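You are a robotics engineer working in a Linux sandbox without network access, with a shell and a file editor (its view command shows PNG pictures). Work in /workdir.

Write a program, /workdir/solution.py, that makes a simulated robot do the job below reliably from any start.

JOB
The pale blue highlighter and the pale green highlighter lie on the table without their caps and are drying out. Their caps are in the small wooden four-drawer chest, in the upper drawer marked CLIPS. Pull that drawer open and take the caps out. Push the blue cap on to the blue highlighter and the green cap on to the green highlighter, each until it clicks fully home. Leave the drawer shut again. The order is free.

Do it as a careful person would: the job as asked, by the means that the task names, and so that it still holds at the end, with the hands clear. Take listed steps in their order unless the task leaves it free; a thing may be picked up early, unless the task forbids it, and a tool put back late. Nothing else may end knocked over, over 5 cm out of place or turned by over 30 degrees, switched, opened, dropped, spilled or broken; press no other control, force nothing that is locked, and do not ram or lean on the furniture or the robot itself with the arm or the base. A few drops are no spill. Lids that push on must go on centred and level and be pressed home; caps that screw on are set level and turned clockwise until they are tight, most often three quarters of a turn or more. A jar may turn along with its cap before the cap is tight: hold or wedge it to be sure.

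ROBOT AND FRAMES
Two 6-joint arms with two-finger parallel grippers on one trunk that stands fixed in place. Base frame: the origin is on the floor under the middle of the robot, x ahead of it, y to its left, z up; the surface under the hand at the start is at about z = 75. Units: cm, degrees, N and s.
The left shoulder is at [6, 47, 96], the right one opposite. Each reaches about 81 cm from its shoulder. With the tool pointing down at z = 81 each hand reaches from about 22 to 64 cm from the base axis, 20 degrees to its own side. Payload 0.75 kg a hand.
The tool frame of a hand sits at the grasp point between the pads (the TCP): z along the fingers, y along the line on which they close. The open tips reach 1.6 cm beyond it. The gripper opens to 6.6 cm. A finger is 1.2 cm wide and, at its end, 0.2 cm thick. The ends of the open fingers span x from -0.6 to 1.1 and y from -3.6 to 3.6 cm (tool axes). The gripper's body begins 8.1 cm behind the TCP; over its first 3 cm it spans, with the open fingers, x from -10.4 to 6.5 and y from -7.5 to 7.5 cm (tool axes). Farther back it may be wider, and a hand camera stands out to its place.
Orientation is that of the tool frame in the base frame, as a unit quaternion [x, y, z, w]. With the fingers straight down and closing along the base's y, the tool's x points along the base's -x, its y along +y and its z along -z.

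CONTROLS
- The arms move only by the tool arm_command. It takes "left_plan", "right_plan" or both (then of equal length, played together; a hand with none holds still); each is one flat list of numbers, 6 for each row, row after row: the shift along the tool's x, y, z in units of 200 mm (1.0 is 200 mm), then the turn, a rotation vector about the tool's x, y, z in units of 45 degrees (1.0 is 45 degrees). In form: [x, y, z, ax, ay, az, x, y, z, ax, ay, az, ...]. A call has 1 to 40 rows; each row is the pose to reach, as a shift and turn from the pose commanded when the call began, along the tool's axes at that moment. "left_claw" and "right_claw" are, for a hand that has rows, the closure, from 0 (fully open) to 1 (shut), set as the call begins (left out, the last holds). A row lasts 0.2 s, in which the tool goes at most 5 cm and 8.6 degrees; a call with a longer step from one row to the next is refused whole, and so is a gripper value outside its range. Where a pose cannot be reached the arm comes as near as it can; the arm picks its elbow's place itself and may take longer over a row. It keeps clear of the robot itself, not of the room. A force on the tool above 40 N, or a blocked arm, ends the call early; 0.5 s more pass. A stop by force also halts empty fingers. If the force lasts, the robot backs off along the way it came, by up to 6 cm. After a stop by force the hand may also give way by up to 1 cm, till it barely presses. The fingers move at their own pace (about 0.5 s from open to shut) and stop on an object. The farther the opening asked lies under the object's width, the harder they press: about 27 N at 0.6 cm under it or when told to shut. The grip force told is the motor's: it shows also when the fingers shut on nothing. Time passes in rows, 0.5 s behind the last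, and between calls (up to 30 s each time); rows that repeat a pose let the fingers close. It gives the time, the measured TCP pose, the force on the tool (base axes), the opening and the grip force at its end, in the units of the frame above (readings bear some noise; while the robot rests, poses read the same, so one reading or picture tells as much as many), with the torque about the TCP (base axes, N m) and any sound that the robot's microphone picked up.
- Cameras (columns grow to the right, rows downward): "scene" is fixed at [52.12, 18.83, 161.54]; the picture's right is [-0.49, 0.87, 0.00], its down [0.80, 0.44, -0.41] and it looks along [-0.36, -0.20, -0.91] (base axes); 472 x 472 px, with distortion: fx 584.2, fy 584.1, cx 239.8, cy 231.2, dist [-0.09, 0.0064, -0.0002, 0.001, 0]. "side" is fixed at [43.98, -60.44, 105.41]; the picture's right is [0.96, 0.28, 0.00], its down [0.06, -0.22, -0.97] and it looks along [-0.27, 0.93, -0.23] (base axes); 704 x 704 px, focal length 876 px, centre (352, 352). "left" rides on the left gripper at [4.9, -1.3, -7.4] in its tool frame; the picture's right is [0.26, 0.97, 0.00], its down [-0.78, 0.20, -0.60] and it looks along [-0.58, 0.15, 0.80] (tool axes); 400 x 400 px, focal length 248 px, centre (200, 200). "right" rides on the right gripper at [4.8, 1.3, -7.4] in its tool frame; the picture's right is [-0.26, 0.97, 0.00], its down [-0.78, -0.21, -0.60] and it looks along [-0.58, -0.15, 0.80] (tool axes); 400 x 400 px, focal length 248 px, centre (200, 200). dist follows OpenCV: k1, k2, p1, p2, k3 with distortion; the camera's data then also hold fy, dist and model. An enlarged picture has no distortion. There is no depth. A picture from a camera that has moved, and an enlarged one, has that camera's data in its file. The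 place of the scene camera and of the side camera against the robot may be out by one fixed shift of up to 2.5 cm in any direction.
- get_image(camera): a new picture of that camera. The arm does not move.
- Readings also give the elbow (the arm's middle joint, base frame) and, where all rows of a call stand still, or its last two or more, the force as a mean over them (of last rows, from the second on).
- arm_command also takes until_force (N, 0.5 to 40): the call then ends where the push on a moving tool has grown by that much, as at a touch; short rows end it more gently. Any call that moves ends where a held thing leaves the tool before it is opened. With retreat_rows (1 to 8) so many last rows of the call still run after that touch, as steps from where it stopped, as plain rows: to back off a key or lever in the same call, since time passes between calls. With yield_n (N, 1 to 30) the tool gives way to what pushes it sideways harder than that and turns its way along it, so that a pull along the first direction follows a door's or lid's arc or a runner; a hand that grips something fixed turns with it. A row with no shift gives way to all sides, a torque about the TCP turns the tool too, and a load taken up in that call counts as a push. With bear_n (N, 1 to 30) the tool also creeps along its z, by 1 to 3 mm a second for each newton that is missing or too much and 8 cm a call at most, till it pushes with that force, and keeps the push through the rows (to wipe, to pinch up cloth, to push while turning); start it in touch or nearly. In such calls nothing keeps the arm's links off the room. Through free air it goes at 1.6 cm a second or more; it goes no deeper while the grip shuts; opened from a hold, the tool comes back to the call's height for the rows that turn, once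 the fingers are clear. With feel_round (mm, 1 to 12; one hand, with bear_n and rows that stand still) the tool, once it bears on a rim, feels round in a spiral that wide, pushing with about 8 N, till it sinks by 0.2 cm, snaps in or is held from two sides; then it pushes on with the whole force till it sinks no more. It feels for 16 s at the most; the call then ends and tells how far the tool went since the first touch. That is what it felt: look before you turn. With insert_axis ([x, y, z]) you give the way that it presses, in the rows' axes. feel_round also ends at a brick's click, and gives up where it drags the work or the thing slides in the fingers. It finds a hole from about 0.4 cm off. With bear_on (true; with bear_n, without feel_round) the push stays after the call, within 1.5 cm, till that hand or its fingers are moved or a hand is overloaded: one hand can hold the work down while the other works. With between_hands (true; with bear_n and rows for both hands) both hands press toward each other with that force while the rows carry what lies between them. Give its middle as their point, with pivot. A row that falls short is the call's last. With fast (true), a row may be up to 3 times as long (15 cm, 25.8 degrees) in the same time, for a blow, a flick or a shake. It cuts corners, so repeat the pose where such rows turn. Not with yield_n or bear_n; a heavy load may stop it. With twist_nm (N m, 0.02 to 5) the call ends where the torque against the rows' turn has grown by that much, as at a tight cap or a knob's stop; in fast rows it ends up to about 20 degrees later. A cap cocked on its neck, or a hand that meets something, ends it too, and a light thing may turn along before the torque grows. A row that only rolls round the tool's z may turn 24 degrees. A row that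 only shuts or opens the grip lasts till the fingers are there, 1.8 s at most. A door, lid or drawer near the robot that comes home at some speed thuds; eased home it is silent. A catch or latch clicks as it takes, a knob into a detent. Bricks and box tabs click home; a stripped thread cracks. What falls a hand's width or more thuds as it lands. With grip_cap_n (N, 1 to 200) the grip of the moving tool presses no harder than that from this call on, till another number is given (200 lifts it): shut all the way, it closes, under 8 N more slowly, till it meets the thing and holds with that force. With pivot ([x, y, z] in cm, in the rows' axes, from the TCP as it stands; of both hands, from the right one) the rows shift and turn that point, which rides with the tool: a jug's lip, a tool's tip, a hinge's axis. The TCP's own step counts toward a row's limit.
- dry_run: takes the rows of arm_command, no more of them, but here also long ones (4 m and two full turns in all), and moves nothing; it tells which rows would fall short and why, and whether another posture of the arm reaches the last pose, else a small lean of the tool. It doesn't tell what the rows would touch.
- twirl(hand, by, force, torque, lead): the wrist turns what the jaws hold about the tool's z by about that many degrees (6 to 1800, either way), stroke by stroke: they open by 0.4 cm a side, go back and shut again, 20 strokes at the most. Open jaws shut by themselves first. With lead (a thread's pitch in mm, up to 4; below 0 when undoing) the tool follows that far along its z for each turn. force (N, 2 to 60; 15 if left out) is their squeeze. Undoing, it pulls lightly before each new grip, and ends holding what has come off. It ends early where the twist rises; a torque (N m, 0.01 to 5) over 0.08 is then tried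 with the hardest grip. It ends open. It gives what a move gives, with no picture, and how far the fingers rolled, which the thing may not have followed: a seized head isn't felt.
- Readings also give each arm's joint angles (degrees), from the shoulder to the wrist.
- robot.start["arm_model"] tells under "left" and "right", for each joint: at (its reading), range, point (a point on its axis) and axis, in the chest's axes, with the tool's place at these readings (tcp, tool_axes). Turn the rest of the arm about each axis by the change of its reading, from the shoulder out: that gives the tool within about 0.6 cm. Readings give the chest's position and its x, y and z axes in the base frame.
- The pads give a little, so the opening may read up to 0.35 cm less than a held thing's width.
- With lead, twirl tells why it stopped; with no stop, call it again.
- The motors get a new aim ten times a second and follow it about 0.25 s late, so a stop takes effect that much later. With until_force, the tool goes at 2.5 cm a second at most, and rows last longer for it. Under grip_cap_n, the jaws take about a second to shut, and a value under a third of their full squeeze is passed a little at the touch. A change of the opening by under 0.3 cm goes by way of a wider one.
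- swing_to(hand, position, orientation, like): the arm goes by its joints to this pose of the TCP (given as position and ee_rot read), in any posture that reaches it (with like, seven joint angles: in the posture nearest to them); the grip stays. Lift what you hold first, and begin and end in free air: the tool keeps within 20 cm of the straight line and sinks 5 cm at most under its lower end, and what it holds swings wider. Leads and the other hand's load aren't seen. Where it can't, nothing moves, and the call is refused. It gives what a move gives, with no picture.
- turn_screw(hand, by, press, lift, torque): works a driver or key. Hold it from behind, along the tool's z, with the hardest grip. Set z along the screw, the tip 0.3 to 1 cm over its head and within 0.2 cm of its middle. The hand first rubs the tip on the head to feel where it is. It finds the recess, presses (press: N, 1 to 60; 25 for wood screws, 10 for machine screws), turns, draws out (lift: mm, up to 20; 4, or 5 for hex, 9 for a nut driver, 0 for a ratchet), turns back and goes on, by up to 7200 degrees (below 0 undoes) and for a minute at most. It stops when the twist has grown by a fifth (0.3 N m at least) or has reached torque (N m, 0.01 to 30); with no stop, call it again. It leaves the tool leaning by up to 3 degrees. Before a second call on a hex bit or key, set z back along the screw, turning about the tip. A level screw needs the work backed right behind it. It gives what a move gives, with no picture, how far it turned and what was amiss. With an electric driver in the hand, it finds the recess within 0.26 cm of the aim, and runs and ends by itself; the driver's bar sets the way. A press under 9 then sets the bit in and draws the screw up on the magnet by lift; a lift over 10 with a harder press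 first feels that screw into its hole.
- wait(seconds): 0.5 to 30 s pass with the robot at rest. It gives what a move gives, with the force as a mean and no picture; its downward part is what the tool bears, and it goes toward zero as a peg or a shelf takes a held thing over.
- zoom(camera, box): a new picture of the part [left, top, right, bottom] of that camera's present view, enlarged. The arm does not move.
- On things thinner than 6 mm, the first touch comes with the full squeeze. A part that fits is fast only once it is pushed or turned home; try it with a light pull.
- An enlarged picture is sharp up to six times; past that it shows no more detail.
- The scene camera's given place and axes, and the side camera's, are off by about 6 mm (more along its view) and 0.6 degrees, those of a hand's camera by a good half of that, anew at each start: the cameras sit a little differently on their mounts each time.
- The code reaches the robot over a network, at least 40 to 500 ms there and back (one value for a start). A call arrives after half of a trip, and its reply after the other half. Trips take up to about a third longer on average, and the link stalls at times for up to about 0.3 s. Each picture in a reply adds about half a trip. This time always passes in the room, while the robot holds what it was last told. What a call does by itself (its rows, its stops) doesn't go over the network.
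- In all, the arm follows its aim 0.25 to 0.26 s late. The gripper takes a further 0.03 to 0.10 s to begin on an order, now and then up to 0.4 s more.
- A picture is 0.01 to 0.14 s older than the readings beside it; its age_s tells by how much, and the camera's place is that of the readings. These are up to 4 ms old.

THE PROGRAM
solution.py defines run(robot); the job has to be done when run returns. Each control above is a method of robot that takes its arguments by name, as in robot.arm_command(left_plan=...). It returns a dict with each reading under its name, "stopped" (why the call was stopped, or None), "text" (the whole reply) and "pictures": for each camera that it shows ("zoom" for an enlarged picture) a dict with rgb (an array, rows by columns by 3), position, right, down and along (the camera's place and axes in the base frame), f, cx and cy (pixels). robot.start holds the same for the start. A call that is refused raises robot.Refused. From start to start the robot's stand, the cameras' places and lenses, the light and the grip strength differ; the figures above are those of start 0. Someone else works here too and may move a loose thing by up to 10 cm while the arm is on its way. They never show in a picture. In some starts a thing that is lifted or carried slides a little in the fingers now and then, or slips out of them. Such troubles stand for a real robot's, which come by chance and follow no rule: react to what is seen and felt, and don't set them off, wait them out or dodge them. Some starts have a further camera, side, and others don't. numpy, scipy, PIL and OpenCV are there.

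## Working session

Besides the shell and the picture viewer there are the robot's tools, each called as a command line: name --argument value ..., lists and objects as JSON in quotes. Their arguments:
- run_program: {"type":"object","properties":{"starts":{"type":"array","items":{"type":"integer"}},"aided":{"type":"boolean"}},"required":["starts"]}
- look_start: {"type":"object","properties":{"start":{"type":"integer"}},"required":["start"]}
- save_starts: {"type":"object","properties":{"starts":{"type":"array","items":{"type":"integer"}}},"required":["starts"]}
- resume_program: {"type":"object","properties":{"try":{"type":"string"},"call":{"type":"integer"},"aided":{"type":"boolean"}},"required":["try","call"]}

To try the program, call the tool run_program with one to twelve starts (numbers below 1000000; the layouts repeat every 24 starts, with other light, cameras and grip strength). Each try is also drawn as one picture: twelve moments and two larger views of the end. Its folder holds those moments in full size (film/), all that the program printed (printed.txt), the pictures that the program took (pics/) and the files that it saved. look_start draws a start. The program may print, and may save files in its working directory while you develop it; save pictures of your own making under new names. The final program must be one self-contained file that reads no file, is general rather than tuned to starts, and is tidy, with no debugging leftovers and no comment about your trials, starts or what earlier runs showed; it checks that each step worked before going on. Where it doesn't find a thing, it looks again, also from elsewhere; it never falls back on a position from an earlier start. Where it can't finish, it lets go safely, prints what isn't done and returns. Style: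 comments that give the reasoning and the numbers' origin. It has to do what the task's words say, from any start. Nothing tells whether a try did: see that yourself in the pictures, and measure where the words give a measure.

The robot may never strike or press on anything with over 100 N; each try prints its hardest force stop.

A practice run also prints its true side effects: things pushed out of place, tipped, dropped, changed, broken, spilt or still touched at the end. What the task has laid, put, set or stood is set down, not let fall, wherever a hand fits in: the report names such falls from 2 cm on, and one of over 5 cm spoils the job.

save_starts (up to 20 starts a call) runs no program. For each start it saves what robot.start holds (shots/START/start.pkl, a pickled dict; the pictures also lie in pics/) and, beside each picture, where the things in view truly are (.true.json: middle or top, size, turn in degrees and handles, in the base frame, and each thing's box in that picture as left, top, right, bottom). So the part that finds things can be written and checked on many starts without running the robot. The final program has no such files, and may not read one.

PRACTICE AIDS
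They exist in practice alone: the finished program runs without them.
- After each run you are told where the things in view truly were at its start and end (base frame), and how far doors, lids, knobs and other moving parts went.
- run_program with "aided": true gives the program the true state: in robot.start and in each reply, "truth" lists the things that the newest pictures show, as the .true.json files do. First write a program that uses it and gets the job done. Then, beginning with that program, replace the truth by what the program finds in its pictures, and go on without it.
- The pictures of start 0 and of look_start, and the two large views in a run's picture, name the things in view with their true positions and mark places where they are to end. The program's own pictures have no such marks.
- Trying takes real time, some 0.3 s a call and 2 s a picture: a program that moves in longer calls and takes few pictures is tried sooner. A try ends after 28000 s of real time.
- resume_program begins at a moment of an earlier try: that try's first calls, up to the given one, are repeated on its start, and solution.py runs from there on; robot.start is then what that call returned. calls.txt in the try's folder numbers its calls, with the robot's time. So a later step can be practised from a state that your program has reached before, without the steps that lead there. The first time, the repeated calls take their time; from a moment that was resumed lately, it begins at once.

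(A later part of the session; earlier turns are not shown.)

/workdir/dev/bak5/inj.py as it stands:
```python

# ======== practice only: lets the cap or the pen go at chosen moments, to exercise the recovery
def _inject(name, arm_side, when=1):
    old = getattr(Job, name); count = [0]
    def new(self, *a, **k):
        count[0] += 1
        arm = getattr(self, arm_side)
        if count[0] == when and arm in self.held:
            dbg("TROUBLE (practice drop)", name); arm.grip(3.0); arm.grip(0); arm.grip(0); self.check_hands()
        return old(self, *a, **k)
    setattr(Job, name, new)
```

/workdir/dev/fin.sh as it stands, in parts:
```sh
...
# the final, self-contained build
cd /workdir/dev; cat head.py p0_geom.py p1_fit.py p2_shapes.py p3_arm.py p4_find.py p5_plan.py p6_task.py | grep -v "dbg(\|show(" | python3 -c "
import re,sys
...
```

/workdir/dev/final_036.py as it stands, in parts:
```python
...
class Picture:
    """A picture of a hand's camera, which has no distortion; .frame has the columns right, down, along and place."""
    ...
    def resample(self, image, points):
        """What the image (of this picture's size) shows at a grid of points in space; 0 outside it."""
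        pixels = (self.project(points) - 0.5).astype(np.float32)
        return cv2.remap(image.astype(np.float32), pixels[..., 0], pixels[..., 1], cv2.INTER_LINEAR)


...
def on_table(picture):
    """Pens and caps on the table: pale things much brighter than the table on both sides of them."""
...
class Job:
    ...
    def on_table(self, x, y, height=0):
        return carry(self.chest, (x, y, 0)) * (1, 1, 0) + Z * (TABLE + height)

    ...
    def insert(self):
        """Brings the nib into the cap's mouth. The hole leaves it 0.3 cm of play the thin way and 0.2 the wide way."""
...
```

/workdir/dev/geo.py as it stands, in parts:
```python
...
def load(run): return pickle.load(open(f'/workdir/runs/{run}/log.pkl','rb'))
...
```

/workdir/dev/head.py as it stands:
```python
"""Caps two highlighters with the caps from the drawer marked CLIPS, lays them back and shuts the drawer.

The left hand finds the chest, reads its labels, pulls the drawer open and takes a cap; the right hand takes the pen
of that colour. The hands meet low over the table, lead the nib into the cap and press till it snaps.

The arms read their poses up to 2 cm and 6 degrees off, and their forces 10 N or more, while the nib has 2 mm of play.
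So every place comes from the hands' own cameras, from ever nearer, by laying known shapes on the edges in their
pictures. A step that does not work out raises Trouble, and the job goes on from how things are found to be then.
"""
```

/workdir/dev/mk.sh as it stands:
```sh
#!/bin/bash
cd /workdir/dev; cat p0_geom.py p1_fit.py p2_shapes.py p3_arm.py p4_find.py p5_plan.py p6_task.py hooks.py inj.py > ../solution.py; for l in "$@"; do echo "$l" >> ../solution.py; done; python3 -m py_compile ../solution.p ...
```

View /workdir/runs/036_start1003/film.png

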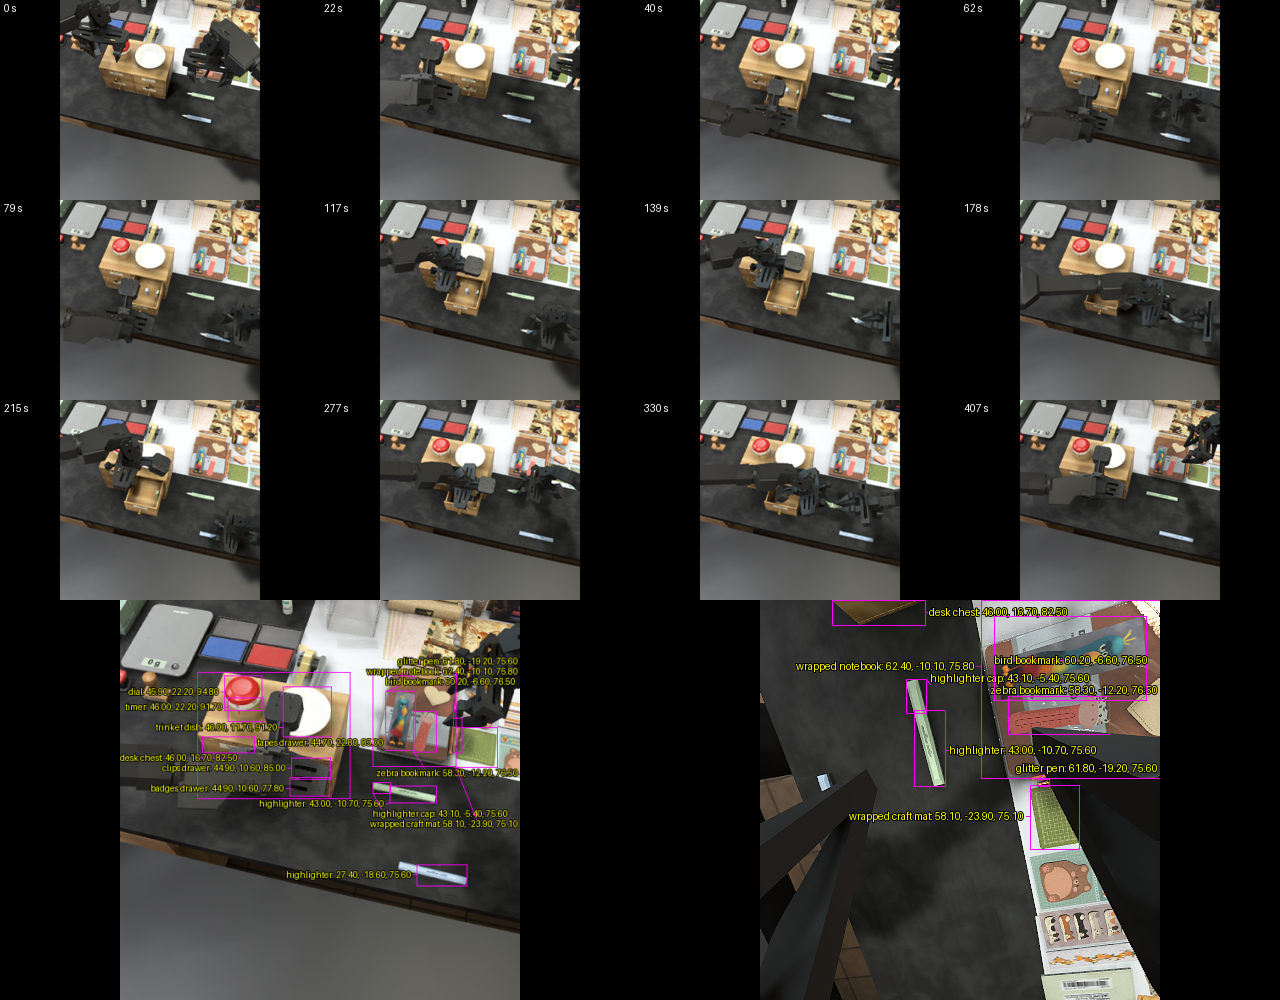

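View /workdir/runs/036_start1008/film.png

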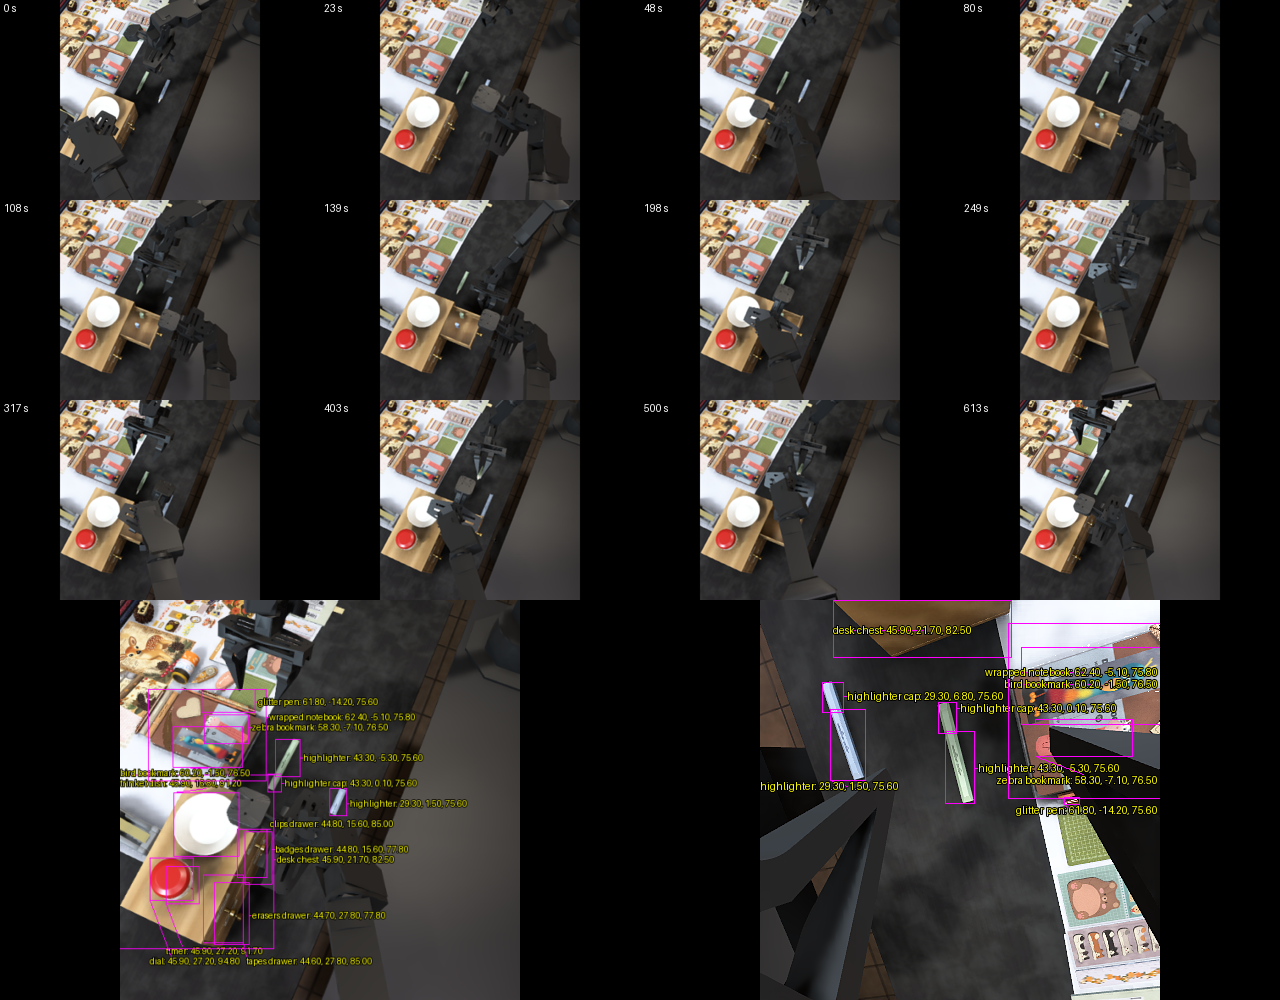

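```bash
cd /workdir; ls runs/036_start1008/pics | grep png | tr '\n' ' ' | cut -c1-3000; echo; sed -n '1,3p;300,338p' runs/036_start1008/calls.txt | tr '\n' ';'; cat runs/036_start1008/pics/$(ls runs/036_start1008/pics | grep json | tail -1); cat dev/mont.py
```

```text
000_left.png 000_right.png 000_scene.png 000_side.png 005_right.png 008_right.png 014_left.png 017_left.png 021_left.png 025_left.png 026_left.png 027_zoom.png 028_zoom.png 032_left.png 036_left.png 039_left.png 043_left.png 052_left.png 056_right.png 060_right.png 061_zoom.png 065_zoom.png 069_zoom.png 076_right.png 080_right.png 084_right.png 085_zoom.png 089_zoom.png 092_zoom.png 096_zoom.png 101_zoom.png 105_left.png 106_zoom.png 107_zoom.png 111_zoom.png 114_zoom.png 118_zoom.png 121_zoom.png 124_zoom.png 129_zoom.png 136_zoom.png 137_zoom.png 138_zoom.png 142_zoom.png 143_zoom.png 146_zoom.png 147_zoom.png 151_zoom.png 152_zoom.png 157_zoom.png 158_zoom.png 162_zoom.png 163_zoom.png 166_zoom.png 167_zoom.png 175_zoom.png 176_zoom.png 185_zoom.png 199_right.png 203_right.png 206_right.png 207_zoom.png 210_zoom.png 214_zoom.png 217_zoom.png 220_zoom.png 223_zoom.png 227_zoom.png 231_left.png 232_zoom.png 233_zoom.png 236_zoom.png 239_zoom.png 242_zoom.png 246_zoom.png 249_zoom.png 252_zoom.png 256_zoom.png 262_zoom.png 263_zoom.png 264_zoom.png 268_zoom.png 269_zoom.png 272_zoom.png 273_zoom.png 276_zoom.png 277_zoom.png 281_zoom.png 282_zoom.png 285_zoom.png 286_zoom.png 289_zoom.png 290_zoom.png 295_zoom.png 296_zoom.png 300_zoom.png 301_zoom.png 304_zoom.png 305_zoom.png 308_zoom.png 309_zoom.png 312_zoom.png 313_zoom.png 316_zoom.png 317_zoom.png 323_zoom.png 324_zoom.png 327_zoom.png 328_zoom.png 331_zoom.png 332_zoom.png 337_zoom.png 338_zoom.png 347_zoom.png 360_right.png 363_left.png 366_left.png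 370_left.png 373_left.png 382_left.png 

1 2.4 s arm_command;2 4.4 s arm_command;3 5.8 s wait;300 530.8 s arm_command;301 532.7 s arm_command;302 541.4 s arm_command;303 544.0 s arm_command;304 545.4 s wait;305 545.8 s zoom;306 550.6 s arm_command;307 552.0 s arm_command;308 553.3 s arm_command;309 554.6 s arm_command;310 555.9 s arm_command;311 557.2 s arm_command;312 558.3 s arm_command;313 560.4 s arm_command;314 562.6 s arm_command;315 565.0 s arm_command;316 566.3 s wait;317 566.8 s get_image;318 576.0 s arm_command;319 577.4 s wait;320 577.8 s get_image;321 581.9 s arm_command;322 583.3 s wait;323 583.7 s get_image;324 585.8 s arm_command;325 587.2 s wait;326 587.7 s get_image;327 589.5 s arm_command;328 590.9 s wait;329 591.3 s get_image;330 592.9 s arm_command;331 595.0 s arm_command;332 599.7 s arm_command;333 605.6 s arm_command;334 606.6 s arm_command;335 608.7 s arm_command;336 610.6 s arm_command;337 612.1 s wait;338 612.5 s get_image;{"position": [26.88, 15.11, 96.36], "right": [-0.3188, 0.9417, -0.1076], "down": [0.3931, 0.2347, 0.889], "along": [0.8624, 0.2411, -0.445], "f": 247.8, "cx": 200.0, "cy": 200.0, "age_s": 0.043}import sys,glob
from PIL import Image,ImageDraw
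def mont(files,out,cols=4,size=400):
    rows=(len(files)+cols-1)//cols
    W=Image.new('RGB',(min(cols,len(files))*size,rows*size))
    for i,f in enumerate(files):
        im=Image.open(f).convert('RGB'); im.thumbnail((size,size)) if max(im.size)>size else None
        if max(im.size)<size:
            s=size/max(im.size); im=im.resize((int(im.size[0]*s),int(im.size[1]*s)),Image.BICUBIC)
        ImageDraw.Draw(im).text((2,2),f.split('/')[-1][:-4],fill=(255,255,0))
        W.paste(im,((i%cols)*size,(i//cols)*size))
    W.save(out)
if __name__=='__main__':
    cols,size=int(sys.argv[1]),int(sys.argv[2])
    mont(sys.argv[3:],'/workdir/pics/m.png',cols,size)
```

```bash
cd /workdir; cat > dev/laid.py <<'E'
# crops of both laid pens out of the program's own last look at each
import sys,glob,json,re,numpy as np,cv2
sys.path.insert(0,'/workdir/dev')
import importlib.util
sp=importlib.util.spec_from_file_location('S','/workdir/dev/final_036.py'); S=importlib.util.module_from_spec(sp); sp.loader.exec_module(S)
rows=[]
for d in sorted(glob.glob(f'/workdir/runs/{sys.argv[1]}_start*')):
    fs=sorted(glob.glob(d+'/pics/*_right.png'))[3:]
    got={}
    for f in fs:
        j=json.load(open(f[:-3]+'json')); j['rgb']=cv2.imread(f)[...,::-1]; p=S.Picture(j)
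        if p.frame[2,3]<100: continue
        for t in S.on_table(p):
            if t.shape is S.CAPPED and t.share>.8:
                c='blue' if t.tint>-0.07 else 'green'
                a=t.frame[:3,2]*np.sign(t.frame[1,2]); b=np.cross(S.Z,a)
                u,v=np.meshgrid(np.linspace(-7.5,7.5,480),np.linspace(-1.3,1.3,82))
                im=p.resample(p.rgb,t.middle+u[...,None]*a+v[...,None]*b)
                got[c]=np.clip(im*200/np.percentile(im,95),0,255).astype(np.uint8)[...,::-1]
    r=np.ascontiguousarray(np.hstack([got.get(c,np.zeros((82,480,3),np.uint8)) for c in('blue','green')]))
    cv2.putText(r,d.split('start')[1],(2,12),0,.45,(0,255,255),1); rows.append(r)
cv2.imwrite('/workdir/pics/m.png',np.vstack(rows))
E
python3 dev/laid.py 036
```

```text
(no output)
```

View /workdir/pics/m.png

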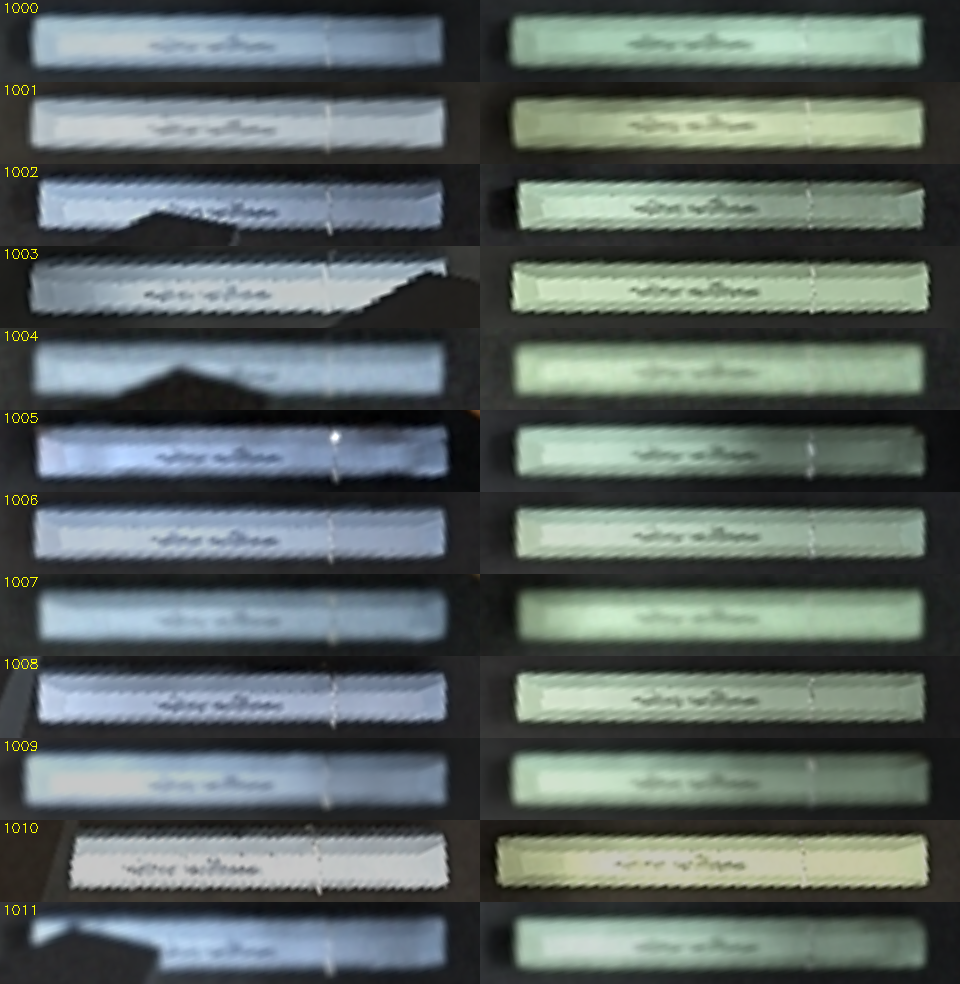

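```bash
cd /workdir; P=runs/036_start1008/pics; python3 dev/mont.py 8 200 $(for n in 262 263 264 268 269 272 273 276 277 281 282 285 286 289 290 295 296 300 301 304 305 308 309 312 313 316 317 323 324 327 328 331 332 337 338 347; do echo $P/${n}_zoom.png; done); sed -n '228,300p' runs/036_start1008/calls.txt | awk '{printf "%s %s %s; ", $1,$2,substr($4,1,4)}'; echo; ls runs/036_start1007/pics | grep png | sed 's/.png//' | tr '\n' ' '
```

```text
228 427.2 arm_; 229 428.7 wait; 230 429.1 zoom; 231 429.6 zoom; 232 438.4 arm_; 233 439.8 wait; 234 440.2 zoom; 235 440.8 zoom; 236 443.7 arm_; 237 445.1 wait; 238 445.5 zoom; 239 446.1 zoom; 240 448.5 arm_; 241 449.9 wait; 242 450.3 zoom; 243 451.0 zoom; 244 453.4 arm_; 245 454.9 wait; 246 455.2 zoom; 247 455.8 zoom; 248 458.3 arm_; 249 459.7 wait; 250 460.1 zoom; 251 460.8 zoom; 252 463.0 arm_; 253 464.3 arm_; 254 465.8 arm_; 255 467.2 wait; 256 467.6 zoom; 257 468.2 zoom; 258 473.5 arm_; 259 474.9 wait; 260 475.4 zoom; 261 476.0 zoom; 262 478.3 arm_; 263 479.8 wait; 264 480.3 zoom; 265 480.9 zoom; 266 483.5 arm_; 267 484.9 wait; 268 485.4 zoom; 269 486.0 zoom; 270 488.3 arm_; 271 489.7 wait; 272 490.1 zoom; 273 490.7 zoom; 274 493.2 arm_; 275 494.5 wait; 276 494.9 zoom; 277 495.5 zoom; 278 497.7 arm_; 279 499.0 arm_; 280 500.5 arm_; 281 501.9 wait; 282 502.3 zoom; 283 502.9 zoom; 284 505.5 arm_; 285 506.9 wait; 286 507.3 zoom; 287 507.9 zoom; 288 510.5 arm_; 289 511.9 wait; 290 512.3 zoom; 291 512.8 zoom; 292 516.1 arm_; 293 517.4 wait; 294 519.6 arm_; 295 521.1 wait; 296 521.5 zoom; 297 522.1 zoom; 298 527.3 arm_; 299 528.7 wait; 300 530.8 arm_; 
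000_left 000_right 000_scene 000_side 004_right 008_right 013_left 017_left 020_left 024_left 026_left 027_zoom 028_zoom 032_left 036_left 039_left 043_left 052_left 056_right 060_right 061_zoom 065_zoom 072_right 077_right 078_zoom 082_zoom 085_zoom 089_zoom 094_zoom 098_left 099_zoom 100_zoom 104_zoom 107_zoom 111_zoom 114_zoom 118_zoom 121_zoom 124_zoom 128_zoom 132_zoom 139_zoom 140_zoom 141_zoom 145_zoom 146_zoom 150_zoom 151_zoom 154_zoom 155_zoom 161_zoom 162_zoom 165_zoom 166_zoom 169_zoom 170_zoom 179_zoom 180_zoom 188_zoom 201_right 204_right 208_right 209_zoom 212_zoom 215_zoom 218_zoom 223_zoom 227_left 228_zoom 229_zoom 232_zoom 235_zoom 238_zoom 242_zoom 246_zoom 252_zoom 253_zoom 257_zoom 258_zoom 259_zoom 263_zoom 264_zoom 272_zoom 273_zoom 277_zoom 278_zoom 279_zoom 283_zoom 284_zoom 287_zoom 288_zoom 291_zoom 292_zoom 297_zoom 298_zoom 301_zoom 302_zoom 306_zoom 307_zoom 314_zoom 315_zoom 326_zoom 337_right 341_left 344_left 347_left 350_left 360_left 
```

View /workdir/pics/m.png

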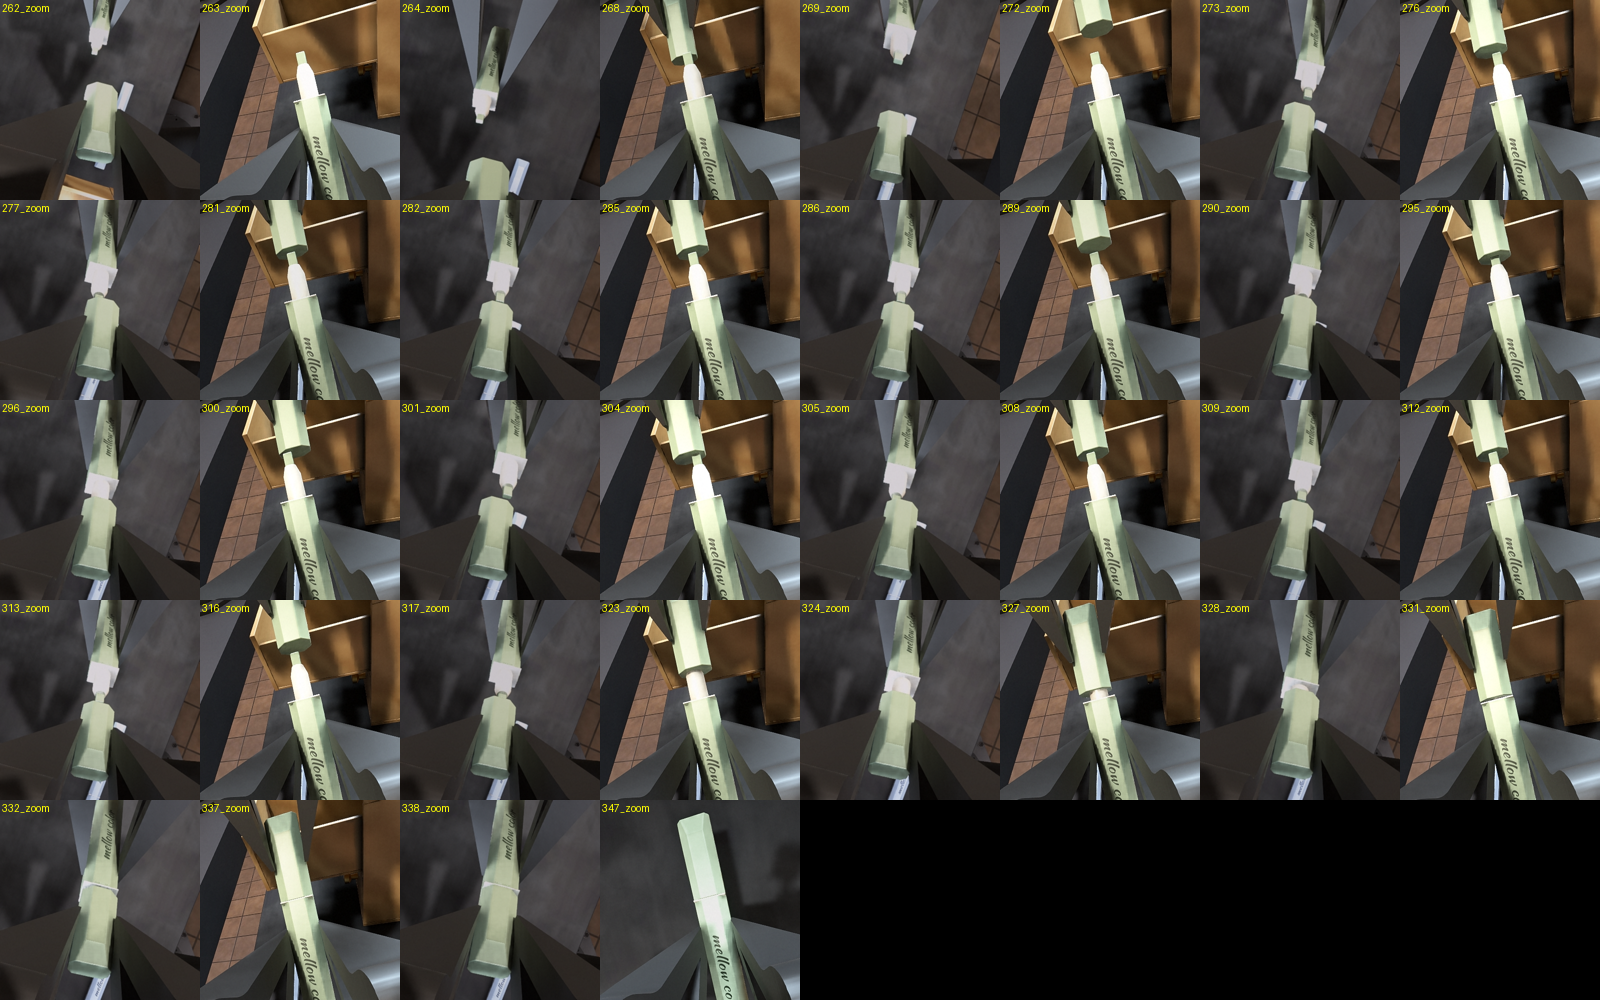

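```bash
cd /workdir/dev; mkdir -p bak7; cp head.py p[0-6]*.py bak7/; ./mk.sh; cat s.sh d.sh
```

```text
2065 ../solution.py
#!/bin/bash
# short account of each start of a run
for d in /workdir/runs/$1_*; do echo "== $(basename $d) $(tail -1 $d/calls.txt)"; grep -h "TROUBLE\|STOP\|SOUND\|Error\|laid" $d/dbg.txt | sed 's/  */ /g' | cut -c1-${2:-230}; done
#!/bin/bash
# usage: d.sh run [first line] [last line] [width]
sed -n "${2:-1},${3:-9999}p" /workdir/runs/$1/dbg.txt | sed 's/np.float64//g; s/np.float32//g; s/np.int64//g; s/  */ /g; s/\(TROUBLE[^[]*\)\[\[.*/\1/' | cut -c1-${4:-170}
```

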